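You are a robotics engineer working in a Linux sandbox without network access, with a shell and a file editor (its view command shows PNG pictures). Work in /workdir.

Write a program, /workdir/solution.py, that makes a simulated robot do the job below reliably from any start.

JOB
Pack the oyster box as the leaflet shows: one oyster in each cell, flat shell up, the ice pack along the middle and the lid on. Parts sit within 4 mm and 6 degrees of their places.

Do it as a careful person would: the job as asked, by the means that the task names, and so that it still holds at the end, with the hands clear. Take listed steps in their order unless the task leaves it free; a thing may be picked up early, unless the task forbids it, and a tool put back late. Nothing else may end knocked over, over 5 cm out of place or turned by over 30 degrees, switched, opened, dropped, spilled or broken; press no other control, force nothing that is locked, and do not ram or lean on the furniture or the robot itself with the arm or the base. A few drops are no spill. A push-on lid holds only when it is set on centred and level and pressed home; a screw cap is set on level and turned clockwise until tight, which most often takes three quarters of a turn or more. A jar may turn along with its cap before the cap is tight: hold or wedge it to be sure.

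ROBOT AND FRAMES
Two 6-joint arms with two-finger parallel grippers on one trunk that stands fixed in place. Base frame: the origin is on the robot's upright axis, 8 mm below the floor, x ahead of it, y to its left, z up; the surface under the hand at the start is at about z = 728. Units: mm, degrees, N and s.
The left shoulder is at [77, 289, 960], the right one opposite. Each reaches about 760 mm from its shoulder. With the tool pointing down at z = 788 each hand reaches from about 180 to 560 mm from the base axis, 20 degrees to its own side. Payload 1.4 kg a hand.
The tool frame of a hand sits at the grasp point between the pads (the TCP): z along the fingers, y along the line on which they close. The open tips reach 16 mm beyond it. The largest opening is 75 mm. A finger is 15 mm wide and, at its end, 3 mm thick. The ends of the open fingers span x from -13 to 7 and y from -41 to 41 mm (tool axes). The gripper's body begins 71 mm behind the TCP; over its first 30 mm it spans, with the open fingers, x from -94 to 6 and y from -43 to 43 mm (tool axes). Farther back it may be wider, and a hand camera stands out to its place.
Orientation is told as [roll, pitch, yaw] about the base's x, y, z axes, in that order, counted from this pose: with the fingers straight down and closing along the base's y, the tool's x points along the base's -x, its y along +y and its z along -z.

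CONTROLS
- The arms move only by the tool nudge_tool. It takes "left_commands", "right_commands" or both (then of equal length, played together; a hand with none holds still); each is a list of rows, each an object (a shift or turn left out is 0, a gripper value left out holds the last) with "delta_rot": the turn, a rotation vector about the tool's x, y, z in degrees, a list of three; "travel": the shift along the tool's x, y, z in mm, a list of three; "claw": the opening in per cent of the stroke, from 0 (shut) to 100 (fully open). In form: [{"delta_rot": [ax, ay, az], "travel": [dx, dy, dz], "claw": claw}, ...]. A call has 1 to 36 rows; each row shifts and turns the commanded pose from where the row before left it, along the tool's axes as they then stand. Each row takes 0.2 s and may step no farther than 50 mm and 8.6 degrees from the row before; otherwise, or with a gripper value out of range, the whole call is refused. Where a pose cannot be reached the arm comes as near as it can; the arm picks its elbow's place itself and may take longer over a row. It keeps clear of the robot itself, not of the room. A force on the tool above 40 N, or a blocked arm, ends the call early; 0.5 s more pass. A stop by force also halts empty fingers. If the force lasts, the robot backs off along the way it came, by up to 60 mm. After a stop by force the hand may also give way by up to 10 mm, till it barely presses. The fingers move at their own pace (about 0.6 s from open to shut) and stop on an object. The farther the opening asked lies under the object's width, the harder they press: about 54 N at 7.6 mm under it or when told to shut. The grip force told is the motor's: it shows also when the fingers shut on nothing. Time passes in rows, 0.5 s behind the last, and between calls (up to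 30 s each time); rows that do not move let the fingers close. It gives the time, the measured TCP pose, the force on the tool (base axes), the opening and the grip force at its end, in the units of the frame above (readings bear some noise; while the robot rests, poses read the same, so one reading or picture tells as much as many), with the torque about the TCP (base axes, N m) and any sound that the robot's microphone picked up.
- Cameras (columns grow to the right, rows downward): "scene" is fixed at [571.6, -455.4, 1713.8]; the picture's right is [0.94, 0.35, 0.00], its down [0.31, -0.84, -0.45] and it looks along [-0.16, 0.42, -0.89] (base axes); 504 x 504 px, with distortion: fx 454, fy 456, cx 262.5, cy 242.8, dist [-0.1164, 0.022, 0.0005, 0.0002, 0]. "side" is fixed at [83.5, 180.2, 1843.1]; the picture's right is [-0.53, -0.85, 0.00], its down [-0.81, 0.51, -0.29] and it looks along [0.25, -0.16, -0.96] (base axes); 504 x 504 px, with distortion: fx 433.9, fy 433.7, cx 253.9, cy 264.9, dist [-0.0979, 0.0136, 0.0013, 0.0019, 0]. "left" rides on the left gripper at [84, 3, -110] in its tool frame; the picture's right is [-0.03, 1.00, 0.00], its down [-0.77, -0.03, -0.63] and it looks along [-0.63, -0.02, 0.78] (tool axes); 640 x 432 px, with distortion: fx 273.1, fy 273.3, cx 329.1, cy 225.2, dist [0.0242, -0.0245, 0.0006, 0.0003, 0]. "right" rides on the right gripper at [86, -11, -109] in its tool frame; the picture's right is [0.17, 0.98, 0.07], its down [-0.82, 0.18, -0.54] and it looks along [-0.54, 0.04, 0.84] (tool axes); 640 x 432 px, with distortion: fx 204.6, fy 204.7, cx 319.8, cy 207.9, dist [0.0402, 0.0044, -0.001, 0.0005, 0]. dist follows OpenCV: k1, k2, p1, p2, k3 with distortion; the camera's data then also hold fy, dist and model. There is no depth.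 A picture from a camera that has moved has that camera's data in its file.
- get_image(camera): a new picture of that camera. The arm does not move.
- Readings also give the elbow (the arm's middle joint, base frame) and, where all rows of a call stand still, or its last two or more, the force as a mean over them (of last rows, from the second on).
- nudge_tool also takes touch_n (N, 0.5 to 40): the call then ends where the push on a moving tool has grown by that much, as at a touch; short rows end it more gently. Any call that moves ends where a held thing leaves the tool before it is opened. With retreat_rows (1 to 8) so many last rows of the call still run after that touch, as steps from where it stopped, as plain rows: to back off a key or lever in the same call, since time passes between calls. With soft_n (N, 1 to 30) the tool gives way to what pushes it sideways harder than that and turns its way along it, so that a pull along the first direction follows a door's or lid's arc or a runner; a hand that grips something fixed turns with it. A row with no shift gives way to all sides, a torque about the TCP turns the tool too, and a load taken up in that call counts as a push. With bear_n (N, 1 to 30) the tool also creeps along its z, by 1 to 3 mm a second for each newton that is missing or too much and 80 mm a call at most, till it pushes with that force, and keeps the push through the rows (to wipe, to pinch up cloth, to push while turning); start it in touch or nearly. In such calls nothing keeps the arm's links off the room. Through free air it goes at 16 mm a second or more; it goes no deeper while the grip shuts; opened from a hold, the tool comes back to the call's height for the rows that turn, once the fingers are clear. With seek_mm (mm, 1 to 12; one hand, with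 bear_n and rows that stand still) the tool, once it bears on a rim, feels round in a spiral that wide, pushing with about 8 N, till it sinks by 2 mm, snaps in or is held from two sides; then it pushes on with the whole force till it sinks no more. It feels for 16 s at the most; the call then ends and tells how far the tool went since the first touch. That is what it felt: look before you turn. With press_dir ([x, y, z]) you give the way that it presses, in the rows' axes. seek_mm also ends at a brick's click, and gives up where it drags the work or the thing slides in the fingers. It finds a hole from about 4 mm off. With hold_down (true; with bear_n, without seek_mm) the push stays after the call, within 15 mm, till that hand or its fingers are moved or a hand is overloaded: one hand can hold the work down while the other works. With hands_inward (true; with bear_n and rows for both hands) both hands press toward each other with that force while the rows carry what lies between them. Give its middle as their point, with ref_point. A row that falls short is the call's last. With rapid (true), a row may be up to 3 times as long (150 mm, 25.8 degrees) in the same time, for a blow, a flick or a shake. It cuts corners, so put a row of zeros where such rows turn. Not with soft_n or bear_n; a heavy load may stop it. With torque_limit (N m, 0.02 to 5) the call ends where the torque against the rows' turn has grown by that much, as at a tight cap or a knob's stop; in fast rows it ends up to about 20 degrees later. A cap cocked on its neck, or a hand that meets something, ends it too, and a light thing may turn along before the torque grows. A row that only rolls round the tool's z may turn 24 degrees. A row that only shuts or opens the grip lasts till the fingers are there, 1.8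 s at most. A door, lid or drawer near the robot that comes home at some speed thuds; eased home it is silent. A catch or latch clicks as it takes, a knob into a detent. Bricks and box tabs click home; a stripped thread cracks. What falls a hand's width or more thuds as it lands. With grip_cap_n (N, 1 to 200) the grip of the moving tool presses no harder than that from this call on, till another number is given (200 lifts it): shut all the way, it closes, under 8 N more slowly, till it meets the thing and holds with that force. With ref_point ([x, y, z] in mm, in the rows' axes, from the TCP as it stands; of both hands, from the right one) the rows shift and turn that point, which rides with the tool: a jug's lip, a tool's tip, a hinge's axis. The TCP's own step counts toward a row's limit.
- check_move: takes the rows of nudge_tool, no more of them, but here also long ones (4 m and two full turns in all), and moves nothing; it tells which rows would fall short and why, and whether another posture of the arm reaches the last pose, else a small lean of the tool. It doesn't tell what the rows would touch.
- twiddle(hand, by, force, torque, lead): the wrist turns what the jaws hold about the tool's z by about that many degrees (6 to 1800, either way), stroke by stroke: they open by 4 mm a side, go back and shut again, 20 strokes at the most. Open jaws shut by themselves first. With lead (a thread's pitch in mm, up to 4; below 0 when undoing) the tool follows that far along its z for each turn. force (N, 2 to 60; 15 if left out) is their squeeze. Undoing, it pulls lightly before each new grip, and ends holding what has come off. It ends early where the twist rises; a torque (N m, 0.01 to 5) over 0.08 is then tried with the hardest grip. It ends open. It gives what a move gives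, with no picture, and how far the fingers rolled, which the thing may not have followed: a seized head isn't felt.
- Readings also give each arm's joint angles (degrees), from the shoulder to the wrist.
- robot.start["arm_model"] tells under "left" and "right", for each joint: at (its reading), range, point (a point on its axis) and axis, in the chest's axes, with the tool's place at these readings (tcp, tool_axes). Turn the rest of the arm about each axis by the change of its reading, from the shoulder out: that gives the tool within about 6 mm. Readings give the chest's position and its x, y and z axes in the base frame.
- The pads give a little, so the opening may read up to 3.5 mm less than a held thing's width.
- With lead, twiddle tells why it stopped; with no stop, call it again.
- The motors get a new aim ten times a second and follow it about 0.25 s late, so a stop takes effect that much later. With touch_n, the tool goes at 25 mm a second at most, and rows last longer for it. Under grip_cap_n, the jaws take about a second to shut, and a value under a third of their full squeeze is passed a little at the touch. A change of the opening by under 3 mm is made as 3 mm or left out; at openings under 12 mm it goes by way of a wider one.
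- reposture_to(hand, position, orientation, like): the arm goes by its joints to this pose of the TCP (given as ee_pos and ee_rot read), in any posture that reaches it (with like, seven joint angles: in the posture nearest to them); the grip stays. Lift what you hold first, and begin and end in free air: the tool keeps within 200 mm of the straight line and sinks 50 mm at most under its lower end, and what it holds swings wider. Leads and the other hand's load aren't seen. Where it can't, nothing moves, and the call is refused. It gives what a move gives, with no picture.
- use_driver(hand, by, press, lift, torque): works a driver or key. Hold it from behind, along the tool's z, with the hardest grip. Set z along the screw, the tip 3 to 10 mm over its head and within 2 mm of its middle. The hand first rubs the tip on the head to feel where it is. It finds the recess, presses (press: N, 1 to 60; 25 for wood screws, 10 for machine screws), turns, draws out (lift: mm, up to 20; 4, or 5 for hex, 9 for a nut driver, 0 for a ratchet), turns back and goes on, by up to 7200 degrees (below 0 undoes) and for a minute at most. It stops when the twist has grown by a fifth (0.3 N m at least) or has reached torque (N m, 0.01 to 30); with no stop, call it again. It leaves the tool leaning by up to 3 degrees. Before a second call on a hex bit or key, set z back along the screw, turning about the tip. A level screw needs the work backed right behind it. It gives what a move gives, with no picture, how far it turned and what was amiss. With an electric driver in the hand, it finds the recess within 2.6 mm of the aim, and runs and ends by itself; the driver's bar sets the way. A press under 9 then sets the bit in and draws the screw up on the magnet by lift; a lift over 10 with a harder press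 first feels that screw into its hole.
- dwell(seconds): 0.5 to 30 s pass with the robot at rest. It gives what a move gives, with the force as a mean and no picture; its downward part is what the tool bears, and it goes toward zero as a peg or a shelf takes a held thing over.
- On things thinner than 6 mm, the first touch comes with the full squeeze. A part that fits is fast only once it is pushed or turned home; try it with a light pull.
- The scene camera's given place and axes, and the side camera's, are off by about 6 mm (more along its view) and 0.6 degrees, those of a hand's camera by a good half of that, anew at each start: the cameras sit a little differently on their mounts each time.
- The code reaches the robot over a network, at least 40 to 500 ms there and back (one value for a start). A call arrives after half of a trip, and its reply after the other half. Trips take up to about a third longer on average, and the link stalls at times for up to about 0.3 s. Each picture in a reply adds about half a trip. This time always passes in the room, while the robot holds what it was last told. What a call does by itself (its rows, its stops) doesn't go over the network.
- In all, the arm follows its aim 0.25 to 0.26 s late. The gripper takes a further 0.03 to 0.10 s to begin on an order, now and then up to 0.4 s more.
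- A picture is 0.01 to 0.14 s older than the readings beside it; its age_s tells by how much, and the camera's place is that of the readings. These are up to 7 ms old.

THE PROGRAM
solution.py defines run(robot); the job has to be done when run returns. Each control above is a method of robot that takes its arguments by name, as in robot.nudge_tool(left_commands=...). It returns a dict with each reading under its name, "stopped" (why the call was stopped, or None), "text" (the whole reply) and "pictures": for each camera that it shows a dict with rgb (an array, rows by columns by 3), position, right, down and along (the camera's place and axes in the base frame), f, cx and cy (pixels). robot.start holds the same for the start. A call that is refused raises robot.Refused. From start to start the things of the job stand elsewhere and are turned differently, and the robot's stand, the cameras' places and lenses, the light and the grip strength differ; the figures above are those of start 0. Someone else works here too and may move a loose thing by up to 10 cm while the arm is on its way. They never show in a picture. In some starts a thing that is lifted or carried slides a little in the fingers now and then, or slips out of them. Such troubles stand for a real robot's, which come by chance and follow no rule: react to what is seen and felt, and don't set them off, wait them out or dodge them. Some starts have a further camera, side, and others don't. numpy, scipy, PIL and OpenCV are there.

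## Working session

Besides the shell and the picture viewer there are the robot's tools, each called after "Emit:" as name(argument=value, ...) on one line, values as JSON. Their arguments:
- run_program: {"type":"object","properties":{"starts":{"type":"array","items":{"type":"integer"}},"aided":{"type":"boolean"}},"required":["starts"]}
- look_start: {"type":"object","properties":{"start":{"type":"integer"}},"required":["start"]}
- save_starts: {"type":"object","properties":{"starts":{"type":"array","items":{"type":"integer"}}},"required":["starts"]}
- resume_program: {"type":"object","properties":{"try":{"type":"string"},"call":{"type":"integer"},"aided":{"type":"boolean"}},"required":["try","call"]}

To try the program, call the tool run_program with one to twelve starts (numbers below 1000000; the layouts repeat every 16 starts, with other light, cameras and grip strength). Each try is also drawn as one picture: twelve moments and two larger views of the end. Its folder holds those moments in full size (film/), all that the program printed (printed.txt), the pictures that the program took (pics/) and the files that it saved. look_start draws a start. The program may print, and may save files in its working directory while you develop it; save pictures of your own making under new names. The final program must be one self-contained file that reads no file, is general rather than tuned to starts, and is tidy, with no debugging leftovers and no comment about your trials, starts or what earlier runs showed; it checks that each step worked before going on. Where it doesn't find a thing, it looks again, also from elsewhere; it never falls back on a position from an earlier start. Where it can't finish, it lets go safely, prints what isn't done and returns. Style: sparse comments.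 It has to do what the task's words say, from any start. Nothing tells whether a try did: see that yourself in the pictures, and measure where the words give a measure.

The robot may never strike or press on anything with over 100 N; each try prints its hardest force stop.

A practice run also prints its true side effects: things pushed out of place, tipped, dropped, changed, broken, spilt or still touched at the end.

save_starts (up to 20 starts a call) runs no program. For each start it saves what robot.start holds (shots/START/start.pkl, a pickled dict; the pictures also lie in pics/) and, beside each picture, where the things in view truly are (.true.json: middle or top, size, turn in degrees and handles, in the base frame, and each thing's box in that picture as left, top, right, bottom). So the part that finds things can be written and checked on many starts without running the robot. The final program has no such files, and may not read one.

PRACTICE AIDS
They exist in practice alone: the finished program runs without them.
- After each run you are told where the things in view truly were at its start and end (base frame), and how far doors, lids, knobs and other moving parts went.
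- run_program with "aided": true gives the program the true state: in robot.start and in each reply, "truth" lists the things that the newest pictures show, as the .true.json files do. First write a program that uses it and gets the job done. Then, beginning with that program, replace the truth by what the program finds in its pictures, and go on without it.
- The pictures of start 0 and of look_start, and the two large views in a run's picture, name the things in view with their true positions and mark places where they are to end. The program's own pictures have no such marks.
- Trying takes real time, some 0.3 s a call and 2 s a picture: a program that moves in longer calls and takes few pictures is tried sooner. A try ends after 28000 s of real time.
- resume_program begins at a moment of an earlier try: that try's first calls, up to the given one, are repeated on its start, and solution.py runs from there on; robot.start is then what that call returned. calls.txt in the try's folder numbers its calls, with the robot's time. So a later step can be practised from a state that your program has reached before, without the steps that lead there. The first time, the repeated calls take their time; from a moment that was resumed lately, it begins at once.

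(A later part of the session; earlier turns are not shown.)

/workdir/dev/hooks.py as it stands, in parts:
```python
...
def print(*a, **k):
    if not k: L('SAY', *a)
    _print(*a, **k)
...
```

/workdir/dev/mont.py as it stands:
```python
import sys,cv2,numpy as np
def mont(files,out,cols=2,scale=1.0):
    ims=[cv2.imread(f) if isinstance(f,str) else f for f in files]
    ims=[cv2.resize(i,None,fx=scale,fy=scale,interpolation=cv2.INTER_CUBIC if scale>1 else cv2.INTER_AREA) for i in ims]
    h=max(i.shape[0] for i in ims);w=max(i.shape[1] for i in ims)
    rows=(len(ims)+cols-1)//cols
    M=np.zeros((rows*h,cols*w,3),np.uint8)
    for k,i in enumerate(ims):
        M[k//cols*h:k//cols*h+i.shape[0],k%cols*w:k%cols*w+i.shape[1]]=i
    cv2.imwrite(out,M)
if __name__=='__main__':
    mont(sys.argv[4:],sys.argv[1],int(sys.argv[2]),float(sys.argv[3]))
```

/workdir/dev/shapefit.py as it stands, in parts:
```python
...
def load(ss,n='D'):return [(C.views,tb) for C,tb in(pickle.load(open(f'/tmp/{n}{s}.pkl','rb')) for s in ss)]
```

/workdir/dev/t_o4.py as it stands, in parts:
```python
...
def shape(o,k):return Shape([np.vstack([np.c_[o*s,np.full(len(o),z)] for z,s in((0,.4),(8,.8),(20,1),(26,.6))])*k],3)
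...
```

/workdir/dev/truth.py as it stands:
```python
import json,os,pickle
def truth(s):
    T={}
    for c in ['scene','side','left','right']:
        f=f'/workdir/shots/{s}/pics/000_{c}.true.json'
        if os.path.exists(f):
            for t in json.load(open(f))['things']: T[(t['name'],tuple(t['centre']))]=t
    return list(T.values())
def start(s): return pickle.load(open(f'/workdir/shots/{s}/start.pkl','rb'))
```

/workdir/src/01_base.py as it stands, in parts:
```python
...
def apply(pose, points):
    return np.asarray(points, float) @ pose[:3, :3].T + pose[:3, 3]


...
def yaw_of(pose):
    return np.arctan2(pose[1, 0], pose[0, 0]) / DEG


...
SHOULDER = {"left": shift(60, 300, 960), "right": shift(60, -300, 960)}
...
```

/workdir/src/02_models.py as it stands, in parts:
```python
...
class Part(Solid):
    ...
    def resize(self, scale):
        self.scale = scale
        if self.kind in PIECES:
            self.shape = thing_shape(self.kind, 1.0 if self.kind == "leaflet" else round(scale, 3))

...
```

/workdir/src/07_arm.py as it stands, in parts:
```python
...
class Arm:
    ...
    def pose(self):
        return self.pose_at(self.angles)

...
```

```bash
cd /workdir && cat src/09_job.py dev/hooks.py dev/x_1.py
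```

```text
# ---------------------------------------------------------------- the job

# Poses of the left hand (place, roll, pitch, yaw) for the first look around; the right hand's are their counterparts.
SURVEY = [(300, 150, 980, 0, 0, 0), (420, 130, 930, 0, -20, -10), (380, 160, 900, 0, 0, -100),
          (400, 420, 880, -15, 0, -90), (350, 520, 900, -15, -15, -25), (330, 520, 900, 0, -10, 20),
          (300, 500, 930, 0, 0, 120), (400, 350, 900, 15, 0, 100), (450, 380, 900, 0, -25, 0),
          (320, 350, 900, 0, 8, 0), (430, 250, 870, 20, -5, -30), (350, 120, 900, 10, 0, 65)]
DOUBT_IN_HAND = {"long divider": (1.5, 0.6, 1.2, 0.6, 1.5, 0.5), "short divider": (1.5, 0.6, 1.2, 0.6, 1.5, 0.5),
                 "oyster": (1.5, 1, 0.6, 0.8, 0.8, 3), "ice pack": (2, 1, 1, 1, 1, 1), "lid": (2, 1, 1, 0.6, 1, 0.6)}

DOUBT_SLID = (5, 0.7, 4, 0.7, 7, 0.7)
# The leaflet's steps: what goes in, where, how high, and the sets of turns to choose from.
STEPS = [("long divider", [(0, 0)], FLOOR, [(0, 180)]),
         ("short divider", [(-41, 0), (41, 0)], FLOOR, [(90, -90)]),
         ("oyster", CELLS, FLOOR, [(90,), (-90,)]),
         ("ice pack", [(0, 0)], DIVIDER_TOP, [(0, 180)]),
         ("lid", [(0, 0)], RIM - LID_PLUG, [(0, 180)])]


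def drawn_back(hand):
    """The pose from which the open fingers come straight down round a thing."""
    return shift(*22 * unit(UP - hand[2, 1] * hand[:3, 1])) @ hand


class Errand:
    """A held part on its way to a place, which is given in the frame of the anchor."""

    def __init__(self, leg, anchor):
        self.part, self.arm, self.anchor, self.watcher = leg.part, leg.arm, anchor, None
        self.place = inverse(anchor.pose) @ leg.goal

    @property
    def goal(self):
        return self.anchor.pose @ self.place

    @property
    def height(self):
        return (self.arm.pose - self.hand(0))[2, 3]

    def hand(self, height, x=0.0, y=0.0, yaw=0.0, pitch=0.0):
        """The hand's pose that holds the part so far off its place."""
        return self.arm.above(self.goal @ from_twist((x, y, 0, 0, pitch, yaw)) @ inverse(self.arm.held), height)

    def wiggle(self, top, bottom, sway, count=30):
        """Lowers the part, swaying it in x, y and yaw, so that it finds its way in."""
        steps = np.arange(count + 1)
        sways = sway * np.sin(steps[:, None] * (1.05, 1.05, 0.63) + (1.57, 0, 0))
        sways *= ramp(np.minimum(steps, count - steps), 0, 3)[:, None]
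        poses = [self.hand(height, *offset) for height, offset in zip(np.linspace(top, bottom, count + 1), sways)]
        self.arm.follow(self.arm.solve(np.array(poses)), touching=True)

    def expect_below(self, height):
        if self.height > height:
            raise Trouble(f"the {self.part.kind} caught on something")


class Job:
    def __init__(self, robot):
        self.arms, self.table = [Arm(robot, side) for side in SHOULDER], Table()
        self.planner, self.views = Planner(self.arms, self.table), []
        self.errand, self.moved_from = None, {}

    # Looking

    def picture(self, arm):
        view = arm.picture()
        view.mask([arm.solids()[3], TRUNK] + self.planner.other(arm).solids()[:5])
        return view

    def tour(self, arm):
        views = []
        for x, y, z, roll, pitch, yaw in SURVEY:
            if arm.side == "right":
                y, roll, yaw = 20 - 0.8 * y, -roll, -yaw
            q = backward(arm.side, shift(x, y, z) @ turn_z(yaw) @ turn_y(pitch) @ turn_x(roll) @ DOWN)
            arm.travel([np.clip(q, JOINT_LOW + 0.1, JOINT_HIGH - 0.1)], gap=STROKE)
            views.append(arm.picture())
        arm.travel([arm.home])
        return views

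    def survey(self):
        table = self.table
        for arm in self.arms:
            arm.resync()
        self.arms[1].travel([self.arms[1].home])
        for arm in self.arms:
            views = self.tour(arm)
            trim_camera(arm, views)
            self.views += views
        calibration = Calibration(self.arms, self.views)
        for width in (20, 12, 8, 4, 2, 1, 0.7, 0.5, 0.5):
            calibration.step(width)
        table.find_lid(self.views)
        for kind in ("box", "ice pack", None):
            for width in (3, 2, 1.5, 1):
                calibration.step(width, table, table.parts)
            if kind:
                table.find(kind, self.views)
        table.find_leaflet(self.views)
        rough = table.find_dividers(self.views)
        self.views += self.look(self.arms[:1], rough, 3, self.views)
        self.views += self.look(self.arms[1:], [table.the("ice pack")], 2, self.views)
        calibration = Calibration(self.arms, self.views)
        for width in (3, 2, 1.5, 1, 0.7, 0.6, 0.6):
            calibration.step(width, table, table.parts[:3])
        table.parts += table.find_dividers(self.views)
        for part in table.parts[-4:]:
            align(part, self.views, table.parts, level(5, 2, 1))
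        table.find_oysters(self.views)
        table.find_pan(self.views, np.array([part.middle for part in table.every("oyster")]))

    def look(self, arms, parts, count, known=()):
        views = []
        for _ in range(count):
            arm, q = self.planner.viewpoint(arms, parts, [*known, *views])
            self.move(arm, q, STROKE)
            views.append(self.picture(arm))
        return views

    def riders(self, part):
        return [rider for rider in self.table.riders(part) if all(rider is not arm.load for arm in self.arms)]

    def confirm(self, part, views, doubt=None):
        """Corrects the pose of a standing part from these views."""
        riders = self.riders(part)
        twin, *twins = [each.at(each.pose) for each in (part, *riders)]
        doubt = doubt or level(4, 3, 120 / part.shape.radius)
        if not convincing(align(twin, views, self.table.without(part, *riders), doubt, riders=twins)):
            raise Trouble(f"the {part.kind} is not where it was")
        part.move(twin.pose, riders)

    def inspect(self, errand):
        """Finds the box and the held part, as they stand to the hand."""
        part, arm, box = errand.part, errand.arm, self.table.the("box")
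        self.check_hold(arm)
        views = [self.picture(each) for each in (arm, errand.watcher) if each]
        part.pose = arm.pose @ arm.held
        if errand.anchor is box:
            self.confirm(box, views if part.kind == "lid" else views[:1])
            for view in views[1:]:
                register(view, [box], self.table.parts, (1, 1, 1, 0.25, 0.25, 0.25))
        (twin, fit), (slid, slid_fit) = [
            (twin, align(twin, views, self.table.without(part), doubt, tries))
            for twin, doubt, tries in ((copy(part), DOUBT_IN_HAND[part.kind], 30), (copy(part), DOUBT_SLID, 150))]
        if slid_fit.share > fit.share + 0.07:
            twin, fit = slid, slid_fit
        if not convincing(fit):
            raise Trouble(f"the {part.kind} is not in the fingers as it was")
        part.pose, arm.held = twin.pose, inverse(arm.pose) @ twin.pose

    def locate(self, part):
        """Looks at a part, and for it if it is no longer there."""
        arms, views = [arm for arm in self.arms if not arm.load], []
        for _ in range(3):
            views += self.look(arms, [part], 2, views)
            try:
                return self.confirm(part, views)
            except Trouble:
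                riders = self.riders(part)
                scene = self.table.without(part, *riders)
                poses = Area(part.middle - 170, part.middle + 170).likely_poses(part, views, scene, 4)
                twin, fit = best_fit(part, [pose @ turn_z(yaw) for pose in poses for yaw in (0, 180)], views, scene,
                                     level(5, 5, 300 / part.shape.radius))
                if convincing(fit):
                    return part.move(twin.pose, riders)
        raise Trouble(f"the {part.kind} was not found")

    # Moving

    def move(self, arm, q, gap=None):
        other = self.planner.other(arm)
        if joint_room(q) < 0:
            raise Trouble(f"the {arm.side} arm does not reach there")
        if not other.load:
            self.park(other)
        arm.travel(self.planner.route(arm, q, gap), 30 if arm.load else 40, gap)

    def park(self, arm):
        if np.abs(arm.q - arm.home).max() > 5:
            arm.travel(self.planner.route(arm, arm.home))

    def check_hold(self, arm):
        part = arm.load
        width = GRIPS[part.kind].width * self.table.scale
        if not max(1, 0.8 * width - 4) < arm.gap < width + 6:
            arm.load = None
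            raise Trouble(f"the {part.kind} is not in the fingers")

    def grip(self, leg):
        part, arm = leg.part, leg.arm
        self.move(arm, arm.solve(arm.above(part.pose @ leg.taking, self.planner.rise(part.pose) + 15)), STROKE)
        self.confirm(part, [self.picture(arm)])
        hand = part.pose @ leg.taking
        arm.steer(arm.above(drawn_back(hand), 0), gap=self.planner.opening(arm, part, hand))
        self.confirm(part, [self.picture(arm)])
        hand = part.pose @ leg.taking
        arm.settle(arm.above(drawn_back(hand), 0), 2.5, 2)
        arm.settle(hand, 2, 2)
        x, _, z = (inverse(arm.pose) @ hand)[:3, 3]
        arm.set_gap(0)
        arm.load, arm.held = part, shift(x, 0, z) @ inverse(leg.holding)
        self.check_hold(arm)

    def release(self, arm):
        part, arm.load = arm.load, None
        cramped = part.kind == "oyster" and self.planner.in_box(part.pose)
        arm.open_to(arm.gap + 4.5 if cramped else self.planner.opening(arm, part, arm.pose))
        hand = arm.pose
        arm.steer(arm.above(drawn_back(hand), 0), 5, touching=cramped)
        arm.steer(arm.above(hand, self.planner.rise(part.pose) + 10), 12)
        arm.open_to(STROKE)

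    def slide(self, leg):
        part, arm, riders = leg.part, leg.arm, self.riders(leg.part)
        self.grip(leg)
        try:
            arm.steer(leg.goal @ inverse(arm.held), 5, touching=True)
        finally:
            pose = arm.pose @ arm.held
            part.move(shift(*pose[:2, 3], part.pose[2, 3]) @ turn_z(yaw_of(pose)), riders)
            self.release(arm)
        self.confirm(part, [self.picture(arm)])

    def pick(self, leg):
        self.grip(leg)
        leg.arm.steer(leg.arm.above(leg.part.pose @ inverse(leg.arm.held), self.planner.rise(leg.part.pose)),
                      touching=True)
        self.check_hold(leg.arm)

    def slot_in(self, errand):
        """Dips one end of a divider into the box and leans it on the wall, so that the other end clears the rim."""
        part, arm, scale = errand.part, errand.arm, self.table.scale
        rim, dip = (RIM - FLOOR) * scale, 8 / part.shape.high[0] / DEG
        arm.settle(errand.hand(rim + 12, -5, pitch=dip), 2)
        arm.steer(errand.hand(rim, -5, pitch=dip), 4)
        for pose in errand.hand(rim, 4, pitch=dip), errand.hand(rim - 15, 4):
            arm.steer(pose, 3, touching=True)
        self.expect_level(errand)
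        arm.settle(errand.hand(43 * scale), 1.5, 2, touching=True)
        errand.wiggle(41 * scale, 24 * scale, (0, 2, 0.8))
        self.expect_level(errand)
        errand.wiggle(24 * scale, -2, (0, 1, 0.4), 14)
        arm.press(-8 * UP)
        errand.expect_below(4)

    def expect_level(self, errand):
        self.inspect(errand)
        if abs(errand.part.pose[2, 0]) > 2.5 * DEG:
            raise Trouble(f"one end of the {errand.part.kind} caught on something")

    def press_on(self, errand):
        arm, plug = errand.arm, LID_PLUG * self.table.scale
        arm.steer(errand.hand(plug + 5), 4)
        self.inspect(errand)
        arm.settle(errand.hand(plug + 4), 1, 5)
        errand.wiggle(plug + 2, -4, (2, 2, 0.5))
        arm.press(-28 * UP)
        errand.expect_below(4)

    def lay_down(self, errand):
        arm = errand.arm
        arm.steer(errand.hand(self.planner.rise(errand.goal) - 9))
        arm.steer(errand.hand(14), 6)
        errand.expect_below(20)
        self.inspect(errand)
        arm.settle(errand.hand(12), 1.3)
        arm.steer(errand.hand(-0.5), 3, touching=True)
        errand.expect_below(7)

    def put(self, errand):
        part, arm, box = errand.part, errand.arm, self.table.the("box")
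        self.move(arm, arm.solve(errand.hand(self.planner.rise(errand.goal))))
        if part.kind not in ("oyster", "ice pack"):
            part.pose = arm.pose @ arm.held
            errand.watcher, q = self.planner.viewpoint([self.planner.other(arm)], [part, box], [self.picture(arm)],
                                                       arm.solids(arm.solve(errand.hand(0))))
            self.move(errand.watcher, q, STROKE)
        self.inspect(errand)
        (self.press_on if part.kind == "lid" else self.slot_in if errand.watcher else self.lay_down)(errand)
        pose = errand.goal if errand.watcher else arm.pose @ arm.held
        part.pose = shift(*pose[:2, 3], errand.goal[2, 3]) @ turn_z(yaw_of(pose))
        self.release(arm)
        views = [self.picture(each) for each in (arm, errand.watcher) if each]
        if errand.anchor is box:
            self.confirm(box, views)
            for view in views:
                register(view, [box], self.table.parts, (1, 1, 1, 0.25, 0.25, 0.25))
        self.confirm(part, views, level(0.5 if "divider" in part.kind else 3, 3, 120 / part.shape.radius, 0.5, 0.5))

    # Packing

    def misfit(self, part, slot):
        return misfit(part.pose, self.table.the("box").pose @ slot)

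    def advance(self, part, slot):
        """Does one carry, or the slides that have to come before it."""
        box = self.table.the("box")
        if all(arm.load is None for arm in self.arms):
            leg = self.planner.carry(part, box.pose @ slot)
            if leg is None:
                for leg in self.planner.slides_into_reach(part):
                    if leg is None:
                        raise Trouble(f"no hand can bring the {part.kind} to its place")
                    self.moved_from.setdefault(leg.part, leg.part.pose)
                    self.slide(leg)
                return
            self.errand = Errand(leg, box if self.planner.in_box(leg.goal) else TRUNK)
            self.pick(leg)
        self.put(self.errand)

    def recover(self, part):
        """Gets the hands clear and sees how things stand."""
        for arm in self.arms:
            if arm.load and arm.gap < 1:
                arm.load.pose, arm.load = arm.pose @ arm.held, None
            lift = self.table.height + RIM + 50 - arm.pose[2, 3]
            if lift > 5:
                if not arm.load and arm.reading("gripper_force") > 5:
                    arm.open_to(arm.gap + 5)
                arm.steer(arm.above(arm.pose, lift), 5, touching=True)
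        self.locate(self.table.the("box"))
        if all(arm.load is None for arm in self.arms):
            self.locate(part)

    def persist(self, part, done, step):
        """Repeats a step until its work is done, taking stock whenever it went wrong."""
        troubled = False
        for _ in range(5):
            try:
                if troubled:
                    self.recover(part)
                troubled = False
                if done():
                    return
                step()
            except Trouble as trouble:
                troubled = trouble
                print(f"Trying again: {trouble}.")
        raise troubled or Trouble(f"the {part.kind} does not come to lie in its place")

    def return_block(self):
        block = self.table.the("block")
        home = self.moved_from.get(block, block.pose)

        def step():
            leg = self.planner.slide(block, [home], np.zeros(1))
            if leg is None:
                raise Trouble("the block cannot be slid back")
            self.slide(leg)

        self.persist(block, lambda: np.all(np.less(difference(block.pose, home), (20, 15))), step)

    def pack(self, kind, spots, height, turns):
        choices = [[[shift(*np.multiply((x, y, height), self.table.scale)) @ turn_z(yaw) for yaw in yaws]
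                    for x, y in spots] for yaws in turns]
        parts = self.table.every(kind)
        for part, slot in min((self.planner.assignment(parts, slots) for slots in choices), key=lambda way: way[0])[1]:
            self.persist(part, lambda: self.misfit(part, slot) < 0.75, lambda: self.advance(part, slot))
        if kind == "short divider":
            self.return_block()


# ---- dev hooks
import pickle as _pickle, time as _time
np.set_printoptions(precision=2, suppress=True, linewidth=200)
_out = open('out.txt', 'w')
_truth = open('truth.pkl', 'wb')
def P(*a): print(*a, file=_out, flush=True)
class Spy:
    def __init__(s, robot):
        s.r = robot; s.start = robot.start; s.Refused = robot.Refused; s.n = 0; s.f = open('texts.txt', 'w'); s.truth = robot.start.get('truth'); s.t = 0
    def __getstate__(s): return {}
    def __getattr__(s, name):
        if name.startswith('__'): raise AttributeError(name)
        def call(**k):
            t = _time.time(); r = getattr(s.r, name)(**k); s.n += 1; s.t = r.get('time_s', s.t)
            if r.get('truth') and name == 'get_image': _pickle.dump((s.n, r['truth']), _truth); _truth.flush()
            print(s.n, name, {a: len(b) if 'commands' in a else b for a, b in k.items()}, 'real %.1f' % (_time.time() - t), r['text'].replace('\n', ' | '), file=s.f, flush=True)
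            return r
        return call
import os as _os, glob as _glob, traceback as _tb
_G = {'spy': None, 'depth': 0, 'k': 0}
def _err(a, b):
    t = to_twist(shift(*-b[:3, 3]) @ a @ inverse(b) @ shift(*b[:3, 3])); return '[%.1f %.1f %.1f|%.1f %.1f %.1f]' % tuple(t)
def L(*a): P('%d t%.0f' % (_G['spy'].n, _G['spy'].t) + ' ' * _G['depth'], *a)
def _wrap(cls, name, before=None, after=None):
    f = getattr(cls, name) if cls else globals()[name]
    def g(*a, **k):
        if before: before(*a, **k)
        _G['depth'] += 1
        try: r = f(*a, **k)
        finally: _G['depth'] -= 1
        if after: after(r, *a, **k)
        return r
    setattr(cls, name, g) if cls else globals().__setitem__(name, g)
_follow = open('follow.pkl', 'wb'); _aligns = open('aligns.pkl', 'wb')
def _b_follow(s, *a, **k): _G['from'] = s.angles
def _a_follow(r, s, path, *a, **k): _pickle.dump((_G['spy'].n, s.side, _G['from'], np.array(path), r, s.angles, s.friction.copy(), s.load and s.load.kind), _follow); _follow.flush()
_wrap(Arm, 'follow', _b_follow, _a_follow)
_wrap(Arm, 'steer', lambda s, p, *a, **k: _G.update(e=_err(s.pose, p)), lambda r, s, p, *a, **k: L('steer', _G['e'], '->', _err(s.pose, p)))
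_wrap(Arm, 'press', lambda s, *a, **k: _G.update(p=s.pose), lambda r, s, f, *a, **k: L('press', f, 'moved', _err(s.pose, _G['p'])))
_wrap(Arm, 'set_gap', None, lambda r, s, g, *a, **k: L('gap %.1f -> %.1f F %.0f' % (g, s.gap, s.reading('gripper_force'))))
_wrap(Arm, 'read', None, lambda r, s, rep: [L('TEXT', l) for l in rep.get('text', '').split('\n') if any(w in l.lower() for w in ('sound', 'heard', 'short', 'stop', 'click', 'thud'))] if _G['spy'] else 0)
def _desc(g): return 'x%.0f p%.0f r%.0f' % (apply(g, PAD)[0], np.arcsin(g[2, 0]) / DEG, np.arcsin(g[2, 1]) / DEG)
_wrap(Job, 'grip', lambda s, l: L('GRIP', l.arm.side, l.part.kind, l.part.pose[:3, 3].round(), _desc(l.taking), 'to', l.goal[:3, 3].round()))
_wrap(Job, 'put', lambda s, e: L('PUT', e.part.kind))
_wrap(Errand, 'expect_below', lambda s, h: L('height %.1f' % s.height))
_wrap(Errand, 'wiggle', None, lambda r, s, t, b, *a: L('wiggled', _err(s.arm.pose, s.hand(b))))
_wrap(Job, 'misfit', None, lambda r, s, p, slot: r < 5 and L('MISFIT %.2f' % r, p.kind, min((to_twist(inverse(g) @ p.pose).round(1) for g in s.table.the('box').pose @ slot), key=lambda t: abs(t[5]))))
_wrap(Job, 'recover', lambda s, p: L('RECOVER', p.kind))
_wrap(Job, 'locate', None, lambda r, s, p: L('LOCATED', p.kind, p.pose[:3, 3].round()))
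_wrap(Job, 'persist', None, lambda r, s, *a: save(s))
_print = print
def print(*a, **k):
    if not k: L('SAY', *a)
    _print(*a, **k)
def _bare(v):
    v = copy(v); v.arm = None; v.rgb = cv2.imencode('.jpg', v.rgb[..., ::-1], [1, 97])[1]; return v
def _lite(p): return (p.kind, p.pose.copy()) if isinstance(p, Part) and p.kind != 'pan' else None
def _b_align(part, *a, **k): _G['a'] = part.pose
def _a_align(r, part, views, scene, spread, *a, **k):
    if len(views) > 4 or _G.get('quiet'): return
    _G['k'] += 1; L('align#%d' % _G['k'], part.kind, '%.2f %.0f' % r, to_twist(inverse(_G['a']) @ part.pose).round(1))
    _pickle.dump((_G['k'], _G['job'].table.scale, part.kind, _G['a'], part.pose, [_bare(v) for v in views], [_lite(p) for p in scene if p is not part and _lite(p)], spread), _aligns); _aligns.flush()
_wrap(None, 'align', _b_align, _a_align)
_wrap(None, 'best_fit', lambda *a, **k: _G.update(quiet=1), lambda r, *a, **k: _G.update(quiet=0))
def save(job):
    keep = [(a.robot, a.reply) for a in job.arms]
    for a in job.arms: a.robot, a.reply = None, {k: v for k, v in a.reply.items() if k != 'pictures'}
    views, first = job.views, not _glob.glob('ck_*')
    if not first: job.views = []
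    _pickle.dump(job, open('ck_%d.pkl' % _G['spy'].n, 'wb')); L('checkpoint'); job.views = views
    for a, k in zip(job.arms, keep): a.robot, a.reply = k
class _Un(_pickle.Unpickler):
    def find_class(s, m, n): return globals()[n] if n in globals() and isinstance(globals()[n], type) and 'numpy' not in m else super().find_class(m, n)
def begin(robot, resume=None):
    import sys, types
    if __name__ not in sys.modules or getattr(sys.modules[__name__], 'Job', 0) is not Job:
        m = types.ModuleType('sol_dev'); m.__dict__.update(globals()); sys.modules['sol_dev'] = m
        for c in list(globals().values()):
            if isinstance(c, type) and c.__module__ == __name__: c.__module__ = 'sol_dev'
    robot = _G['spy'] = Spy(robot)
    if resume:
        job = _Un(open(f'/workdir/runs/{resume[0]}/ck_{resume[1]}.pkl', 'rb')).load(); robot.n = resume[1]
        for a in job.arms: a.robot = robot; a.read(robot.start)
    else: job = Job(robot)
    _G['job'] = job
    return job
RESUME={}
def run(robot):
    key=round(robot.start['time_s'])
    job=begin(robot,RESUME.get(key))
    try:
        if key not in RESUME:job.survey();save(job)
        for step in STEPS:job.pack(*step)
    except Exception:P(_tb.format_exc())
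    try:
        for arm in job.arms:job.park(arm)
    except Exception:P(_tb.format_exc())
```

```bash
cd /workdir/dev && cat ed.py build.py off.py t_pat.py t_plan.py lg.sh tr.py; ls /tmp/G*.pkl; ls ../runs
```

```text
"""small editing helper"""
import glob
class F:
    def __init__(s,n):s.p=glob.glob(f'/workdir/src/{n:02d}_*.py')[0] if isinstance(n,int) else '/workdir/dev/'+n;s.s=open(s.p).read()
    def r(s,a,b,n=1):
        assert s.s.count(a)==n or(n==0 and a in s.s),(s.p,a,s.s.count(a));s.s=s.s.replace(a,b);return s.w()
    def span(s,a,b,t):
        i=s.s.index(a);j=s.s.index(b,i+1) if b else len(s.s);s.s=s.s[:i]+t+s.s[j:];return s.w()
    def w(s):open(s.p,'w').write(s.s);return s
import sys,glob
s=''.join(open(f).read() for f in sorted(glob.glob('/workdir/src/*.py')))
for f in sys.argv[1:]:s+='\n'+open(f'/workdir/dev/{f}.py').read()
compile(s,'solution.py','exec');open('/workdir/solution.py','w').write(s)
"""offline helpers: exec all of src, load surveys"""
import glob,pickle,sys,os,time,types
for _f in sorted(glob.glob('/workdir/src/*.py')):exec(compile(open(_f).read(),_f,'exec'))
np.set_printoptions(precision=2,suppress=True,linewidth=200)
from truth import start,truth
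from mont import mont
def survey(s):
    D,st=pickle.load(open(glob.glob(f'/workdir/runs/00[78]_start{s}/survey.pkl')[0],'rb'))
    r=types.SimpleNamespace(start=st);arms=[Arm(r,h) for h in SHOULDER];V=[]
    for d in D:
        v=View.__new__(View);v.__dict__.update(d);v.arm=arms[d['arm']=='right'];V.append(v)
    return arms,V
def draw(v,pts,sc=1,col=(0,255,0),im=None):
    if im is None:
        im=v.rgb[...,::-1].astype(np.uint8).copy();m=~v.free.repeat(4,0).repeat(4,1)[:im.shape[0],:im.shape[1]];im[m]=im[m]*.7+(0,0,40)
        im=cv2.resize(im,None,fx=sc,fy=sc,interpolation=cv2.INTER_CUBIC if sc>1 else cv2.INTER_AREA)
    if len(pts):
      px=v.project(pts)
      for p in px[np.abs(px).max(1)<2000]:cv2.circle(im,tuple(int(x) for x in((p+.5)*sc*16-8)),8,col,-1,cv2.LINE_AA,4)
    return im
def show(v,parts,sc=1):return draw(v,np.vstack([Edges(v,p,parts).points for p in parts]),sc)
def rect(v,T,xr,yr,res):
    X,Y=np.meshgrid(np.arange(xr[0],xr[1],res),np.arange(yr[1],yr[0],-res))
    px=v.project(apply(T,np.stack([X,Y,0*X],-1)));im=sample(v.rgb,px)[...,::-1].copy();im[~v.contains(px)]=0
    return im
def crop(v,part,scene,n=240,pad=1.25,dots=True):
    px=v.project(apply(part.pose,part.shape.corners));c=(px.max(0)+px.min(0))/2;sc=n/min(np.ptp(px,axis=0).max()*pad,700)
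    M=np.array([[sc,0,n/2-sc*c[0]],[0,sc,n/2-sc*c[1]]]);im=cv2.warpAffine(draw(v,[]),M,(n,n),flags=cv2.INTER_CUBIC)
    if dots:
      for p in Edges(v,part,scene).pixels:cv2.circle(im,tuple(int(x) for x in(M@[*p,1])*16),10,(0,255,0),-1,cv2.LINE_AA,4)
    return im
KIND={'oyster box':'box','cupped oyster':'oyster','box lid':'lid','divider block':'block'}
def true_parts(s):
    out={}
    for s2 in(s%16,s%16+16):
        for t in truth(s2):
            k=KIND.get(t['name'],t['name'])
            if not any(np.linalg.norm(p[:2,3]-t['centre'][:2])<8 for p in out.get(k,[])):out.setdefault(k,[]).append(shift(*t['centre'][:2],t['foot_top_z'][0])@turn_z(t['yaw']+(-90 if k=='oyster' else 0)))
            if k=='box':out['k']=(t['size'][0]+t['size'][1])/474
    return out
class Un(pickle.Unpickler):
    def find_class(s,m,n):return globals()[n] if m=='sol_dev' else super().find_class(m,n)
def rundir(r):return sorted(glob.glob(f'/workdir/runs/{r}' if '_' in str(r) else f'/workdir/runs/*_start{r}'))[-1]
def ck(r,n=None):
    n=n or min(int(f.split('_')[-1][:-4]) for f in glob.glob(rundir(r)+'/ck_*'));j=Un(open(f'{rundir(r)}/ck_{n}.pkl','rb')).load();j.table.resize(j.table.height,j.table.scale);return j
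def stream(r,name):
    f=open(f'{rundir(r)}/{name}.pkl','rb')
    while True:
        try:yield Un(f).load()
        except EOFError:return
def aligns(r):
    for n,k,kind,a,b,V,sc,sp in stream(r,'aligns'):
        for v in V:v.rgb=cv2.imdecode(v.rgb,1)[...,::-1].copy()
        yield n,Part(kind,k,a),Part(kind,k,b),V,[Part(x,k,p) for x,p in sc],sp
from off import *
import re
for r in sys.argv[1:]:
  log=open(rundir(r)+'/out.txt').read();call={int(b):int(a) for a,b in re.findall(r'(?m)^(\d+) t\d+ +align#(\d+)',log)}
  TR=dict(stream(r,'truth'));pat=None;last=None;E=[]
  for n,a,b,V,sc,sp in aligns(r):
    if b.kind!='oyster' or call[n]==last or len(V)>1:continue
    last=call[n];box=[p for p in sc if p.kind=='box'][0]
    if not covers(box.corners,b.middle):
        if sp[2]<.1:pat=Pattern(b,V[0],sc)
        continue
    c=a.at(a.pose);t=time.time();m=pat.match(c,V[0],sc,(3,2,max(sp[2],.3),sp[3],sp[4],3))
    T=TR[call[n]];B=[x for x in T if x['name']=='oyster box'];O=[x for x in T if 'cupped' in x['name']]
    if not B or not O:continue
    O=min(O,key=lambda o:np.linalg.norm(o['centre']-b.middle));f=lambda x,w:shift(*x['centre'])@turn_z(x['yaw']+w)
    B=f(B[0],0);B=B@turn_z(180*round((yaw_of(box.pose)-yaw_of(B))/180));X=box.pose@inverse(B)@f(O,-90)
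    e=[to_twist(inverse(X)@p.pose)[[0,1,5]] for p in(b,c)]
    if abs(e[0][:2]).max()<15:E.append([*e[0],*e[1],m])
  E=np.array(E);print(r,len(E),'edge rms',np.sqrt((E[:,:3]**2).mean(0)),'pattern rms',np.sqrt((E[:,3:6]**2).mean(0)),'mean',E[:,3:6].mean(0),'max',abs(E[:,3:6]).max(0),'ncc',np.percentile(E[:,6],[0,20,50]),'t %.1f'%(time.time()-t))
from off import *
def desc(g):
    z=g[:3,2];return 'x%.0f p%.0f r%.0f'%(apply(g,PAD)[0],np.arcsin(g[2,0])/DEG,np.arcsin(g[2,1])/DEG)
for s in map(int,sys.argv[1:]):
    C,tb=pickle.load(open(f'/tmp/G{s}.pkl','rb'));tb.resize(tb.height,tb.scale);pl=Planner(C.arms,tb);k=tb.scale;box=tb.the('box');t=time.time()
    for a in C.arms:a.q=a.aim=a.home
    def go(p,places):
        goals=[box.pose@x for x in places]
        print(p.kind[:2],end=':')
        for n in range(4):
            l=pl.carry(p,goals)
            if not l:
                for l in pl.slides_into_reach(p):
                    if not l:print('FAIL',end=' ');p.pose=goals[0];return
                    print('slide',l.part.kind,desc(l.taking),(l.goal-l.part.pose)[:2,3],round(wrap(yaw_of(l.goal)-yaw_of(l.part.pose))),end=',');l.part.move(l.goal,tb.riders(l.part))
                continue
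            X=l.goal;print(l.arm.side[0].upper(),desc(l.taking),end=',' if X[2,3]>tb.height+1 else 'T,');p.pose=X
            if pl.in_box(X):break
        print(end='| ')
    both=lambda x,y,z,w=0:[shift(x*k,y*k,z*k)@turn_z(w+a) for a in(0,180)]
    print(s,end=' ')
    go(tb.the('long'),both(0,0,FLOOR))
    for p,x in zip(tb.every('short'),(-41,41)):go(p,both(x,0,FLOOR,90))
    O=tb.every('oyster');tk,hd,base=grasps('oyster',k);S=pl.reach_costs(np.array([o.pose for o in O]),tk)+base;R=[]
    for w in(90,-90):
        cells=np.array([shift(x*k,y*k,FLOOR*k)@turn_z(w) for x,y in CELLS]);E=pl.reach_costs(box.pose@cells,hd)
        c=np.minimum((S[:,None]+E).min((2,3)),8+(E+base).min((1,2)).clip(0,50));i,j=linear_sum_assignment(c);R.append((c[i,j].sum(),c[i,j],cells[j]))
    _,c,cells=min(R,key=lambda r:r[0])
    for i in np.argsort(c):go(O[i],[cells[i]])
    go(tb.the('ice pack'),both(0,0,DIVIDER_TOP));go(tb.the('lid'),both(0,0,RIM-LID_PLUG));print('t %.0f'%(time.time()-t),flush=True)
#!/bin/bash
# lg.sh run from to : compact log
awk -v a=$2 -v b=$3 '$1+0>=a && $1+0<=b' /workdir/runs/$1/out.txt | sed -E 's/ t[0-9]+ +/ /; s/steer \[[^]]*\] ->/st/; s/ +/ /g; s/-?0\.0?([] |])/0\1/g; s/\[ /[/; s/ \]/]/; s/ divider//' | cut -c1-120 | paste -sd';' | fold -w 4000
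from off import *
r=sys.argv[1];a,b=int(sys.argv[2]),int(sys.argv[3]);last={}
for n,T in stream(r,'truth'):
    if a<=n<=b:
        o=[]
        for t in T:
            if any(w in t['name'] for w in sys.argv[4:]):
                s='%s%s y%.0f z%s'%(t['name'][:9],[round(x) for x in t['centre']],t['yaw'],[round(x) for x in t['foot_top_z']])
                if s not in last:o.append(s)
                last[s]=1
        if o:print(n,' | '.join(o).replace(', ',','))
/tmp/G16.pkl
/tmp/G17.pkl
/tmp/G18.pkl
/tmp/G19.pkl
/tmp/G20.pkl
/tmp/G21.pkl
/tmp/G22.pkl
/tmp/G23.pkl
/tmp/G24.pkl
/tmp/G25.pkl
/tmp/G26.pkl
/tmp/G27.pkl
/tmp/G28.pkl
/tmp/G29.pkl
/tmp/G30.pkl
/tmp/G31.pkl
002_start6
004_start0
004_start4
004_start6
004_start8
005_start15
005_start9
006_start6
007_start16
007_start17
007_start18
007_start19
007_start20
007_start21
007_start22
007_start23
008_start24
008_start25
008_start26
008_start27
008_start28
008_start29
008_start30
008_start31
009_start24
009_start26
010_start24
010_start27
011_start27
012_start32
012_start35
012_start40
012_start41
013_start40
014_start40
015_start32
015_start40
016_start32
016_start35
016_start40
016_start41
```

```bash
cd /workdir/dev && export OMP_NUM_THREADS=1 OPENBLAS_NUM_THREADS=1; (timeout 550 python3 t_plan.py 23 26 27 17 18 > /tmp/p1.txt 2>&1 &  timeout 550 python3 t_plan.py 20 30 19 21 29 > /tmp/p2.txt 2>&1; wait); cat /tmp/p1.txt /tmp/p2.txt
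```

```text
23 lo:L x0 p0 r4,| sh:slide block x79 p-15 r0 [-48. -48.] -8,L x23 p0 r0,| sh:L x23 p5 r4,| oy:L x-8 p-5 r4,| oy:L x-8 p0 r4,| oy:L x-8 p-15 r0,| oy:R x-8 p-25 r-4,| oy:R x-8 p-30 r0,| oy:R x-8 p-5 r0,L x-8 p-5 r-4,| ic:slide ice pack x-77 p-40 r0 [-60. -72.] -16,R x-23 p-35 r0,L x0 p-10 r0,| li:L x0 p-5 r0,| t 25
26 lo:L x13 p-20 r-8,| sh:slide lid x0 p-5 r0 [-12.  12.] 0,slide block x70 p-20 r0 [-84. -12.] -8,L x21 p10 r0,| sh:L x21 p0 r4,| oy:R x-7 p-5 r4,| oy:R x-7 p-10 r0,| oy:L x-7 p-10 r0,| oy:R x-7 p-20 r-4,| oy:R x-7 p0 r0,L x-7 p-20 r8,| oy:R x-7 p5 r0,L x-7 p-0 r-4,| ic:R x-21 p-25 r0,| li:L x0 p-10 r0,| t 14
27 lo:FAIL sh:FAIL sh:FAIL oy:R x-8 p-5 r-4,| oy:R x-8 p-15 r0,| oy:FAIL oy:FAIL oy:R x-8 p0 r0,L x-8 p-25 r0,| oy:R x-8 p0 r0,L x-8 p-20 r4,| ic:R x-22 p-35 r-8,| li:L x0 p-10 r0,| t 8
17 lo:L x15 p0 r4,| sh:slide lid x0 p0 r0 [-36.  24.] 0,slide block x79 p-15 r0 [-72. -12.] 0,L x23 p-10 r0,| sh:L x23 p10 r4,| oy:R x-8 p0 r4,| oy:R x-8 p-20 r4,| oy:R x-8 p-15 r0,| oy:L x-8 p-5 r-4,| oy:R x-8 p0 r0,L x-8 p-20 r4,| oy:R x-8 p-35 r0,| ic:R x23 p-20 r0,| li:L x0 p-5 r0,| t 8
18 lo:L x14 p10 r8,| sh:slide lid x0 p0 r0 [-72.   0.] -8,slide block x74 p-20 r0 [-108.  -24.] 0,L x22 p0 r0,| sh:L x22 p0 r4,| oy:R x-8 p-0 r-4,| oy:L x-8 p-10 r0,| oy:R x-8 p-15 r0,| oy:R x-8 p-20 r-4,| oy:L x-8 p0 r8,| oy:R x-8 p-5 r0,L x-8 p-5 r4,| ic:R x-22 p-44 r-8,| li:L x0 p0 r0,| t 25
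20 lo:L x0 p0 r0,| sh:L x22 p10 r4,| sh:slide lid x0 p0 r0 [-48.   0.] 0,slide block x75 p-10 r0 [-60. -24.] 0,L x22 p5 r0,| oy:R x-8 p-15 r4,| oy:L x-8 p-10 r4,| oy:R x-8 p-25 r0,| oy:L x-8 p-25 r0,| oy:R x-8 p0 r0,L x-8 p0 r-4,| oy:R x-8 p-5 r0,L x-8 p-10 r4,| ic:slide ice pack x73 p-40 r8 [ -72. -120.] 24,R x22 p-45 r0,| li:L x0 p-5 r0,| t 19
30 lo:L x14 p5 r0,| sh:L x23 p5 r8,| sh:slide lid x0 p0 r0 [-36.   0.] 0,slide block x77 p-10 r0 [-48.   0.] 0,L x23 p-25 r-4,| oy:R x-8 p0 r-4,| oy:L x-8 p-5 r0,| oy:R x-8 p0 r-4,| oy:L x-8 p-15 r4,| oy:L x-8 p-25 r0,| oy:R x-8 p5 r0,L x-8 p-5 r4,| ic:R x23 p-20 r0,| li:L x0 p-5 r0,| t 7
19 lo:L x0 p0 r0,| sh:L x-22 p0 r0,| sh:L x-22 p-5 r0,| oy:L x-8 p-5 r0,| oy:L x-8 p0 r4,| oy:L x-8 p0 r0,| oy:L x-8 p-0 r-4,| oy:R x-8 p-15 r4,| oy:L x-8 p-25 r4,| ic:L x0 p-35 r4,| li:L x0 p0 r0,| t 11
21 lo:L x0 p0 r0,| sh:L x-21 p-5 r0,| sh:L x-21 p-5 r0,| oy:L x-7 p0 r0,| oy:L x-7 p-5 r0,| oy:L x-7 p-15 r-4,| oy:R x-7 p-5 r0,L x-7 p-5 r4,| oy:R x-7 p-5 r0,L x-7 p-0 r-4,| oy:R x-7 p-5 r0,L x-7 p0 r4,| ic:R x-21 p-45 r0,L x0 p0 r0,| li:L x0 p0 r0,| t 44
29 lo:L x0 p0 r0,| sh:L x-21 p0 r0,| sh:L x-21 p-5 r0,| oy:L x-8 p-5 r-4,| oy:L x-8 p-5 r4,| oy:L x-8 p-5 r0,| oy:R x-8 p-15 r4,| oy:L x-8 p-5 r-4,| oy:R x-8 p0 r0,L x-8 p0 r-4,| ic:R x-21 p10 r4,L x0 p-5 r0,| li:L x0 p0 r0,| t 31
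```

View /workdir/start0/pics/000_scene.png

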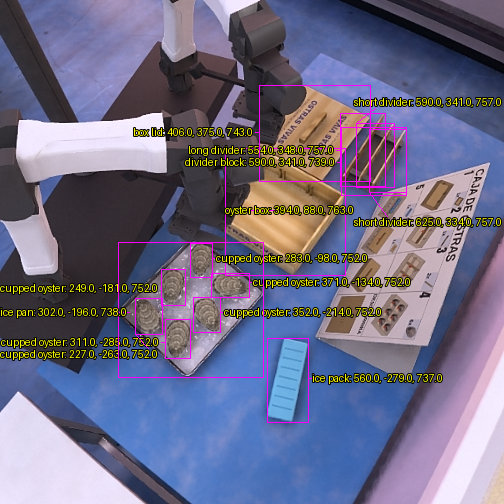

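```bash
cd /workdir/dev && export OMP_NUM_THREADS=1 OPENBLAS_NUM_THREADS=1; cat > top.py <<'E'
from off import *
def top(tb,name='top',extra=()):
    im=np.full((760,1000,3),255,np.uint8);f=lambda p:np.c_[(620-p[:,1])*.9,(950-p[:,0])*.9].astype(np.int32)
    for p in tb.parts+list(extra):
        for pc in p.shape.pieces:
            c=apply(p.pose,pc)[:,:2];cv2.polylines(im,[f(c[ConvexHull(c).vertices])],1,(0,0,255) if p in extra else(0,0,0),1,cv2.LINE_AA)
    for s in SHOULDER.values():
        for r in(500,550,600):cv2.circle(im,tuple(int(x) for x in f(s[None,:2,3])[0]),int(r*.9),(255,0,0))
    cv2.imwrite(f'/workdir/v/{name}.png',im)
if __name__=='__main__':
    C,tb=pickle.load(open(f'/tmp/G{sys.argv[1]}.pkl','rb'));tb.resize(tb.height,tb.scale);top(tb)
    print(tb.height,tb.scale)
    for p in tb.parts:print(p.kind,p.pose[:3,3],round(yaw_of(p.pose)))
    for a in C.arms:print(a.errors)
E
python3 top.py 27
```

```text
730.8429204064184 1.0152692708343172
lid [548.5  376.28 730.84] 74
box [484.7   72.28 730.82] 97
ice pack [ 643.52 -217.13  730.84] 73
leaflet [899.15  99.09 730.84] -105
long divider [700.6  360.02 730.84] -101
short divider [724.84 345.04 739.27] -102
short divider [760.55 339.01 739.27] -101
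block [724.84 345.04 730.84] -102
oyster [ 396.3  -246.38  741.14] -82
oyster [ 405.27 -155.97  741.14] -160
oyster [ 495.32 -274.7   741.14] -83
oyster [ 363.13 -328.88  741.14] -5
oyster [ 467.8  -351.93  741.14] 125
oyster [ 507.4  -172.2   741.14] 171
pan [ 434.94 -258.61  730.84] 76
[[ 0.23  0.17  0.97  1.68 -0.01  2.96]
 [ 0.33  0.05  0.03  0.61  0.85  0.42]
 [ 6.34 -0.54 -2.16 -0.51 -1.07  0.06]
 [-0.93  0.32 -0.41  0.23 -0.25 -0.06]]
[[  0.41   0.63  -0.05  -2.3   -0.06   2.23]
 [  0.35   0.03   0.01   0.62   0.56   0.58]
 [-10.91  -0.74   2.15  -0.37  -1.21   0.1 ]
 [ -0.21  -0.04   0.29   0.04  -0.15  -0.04]]
```

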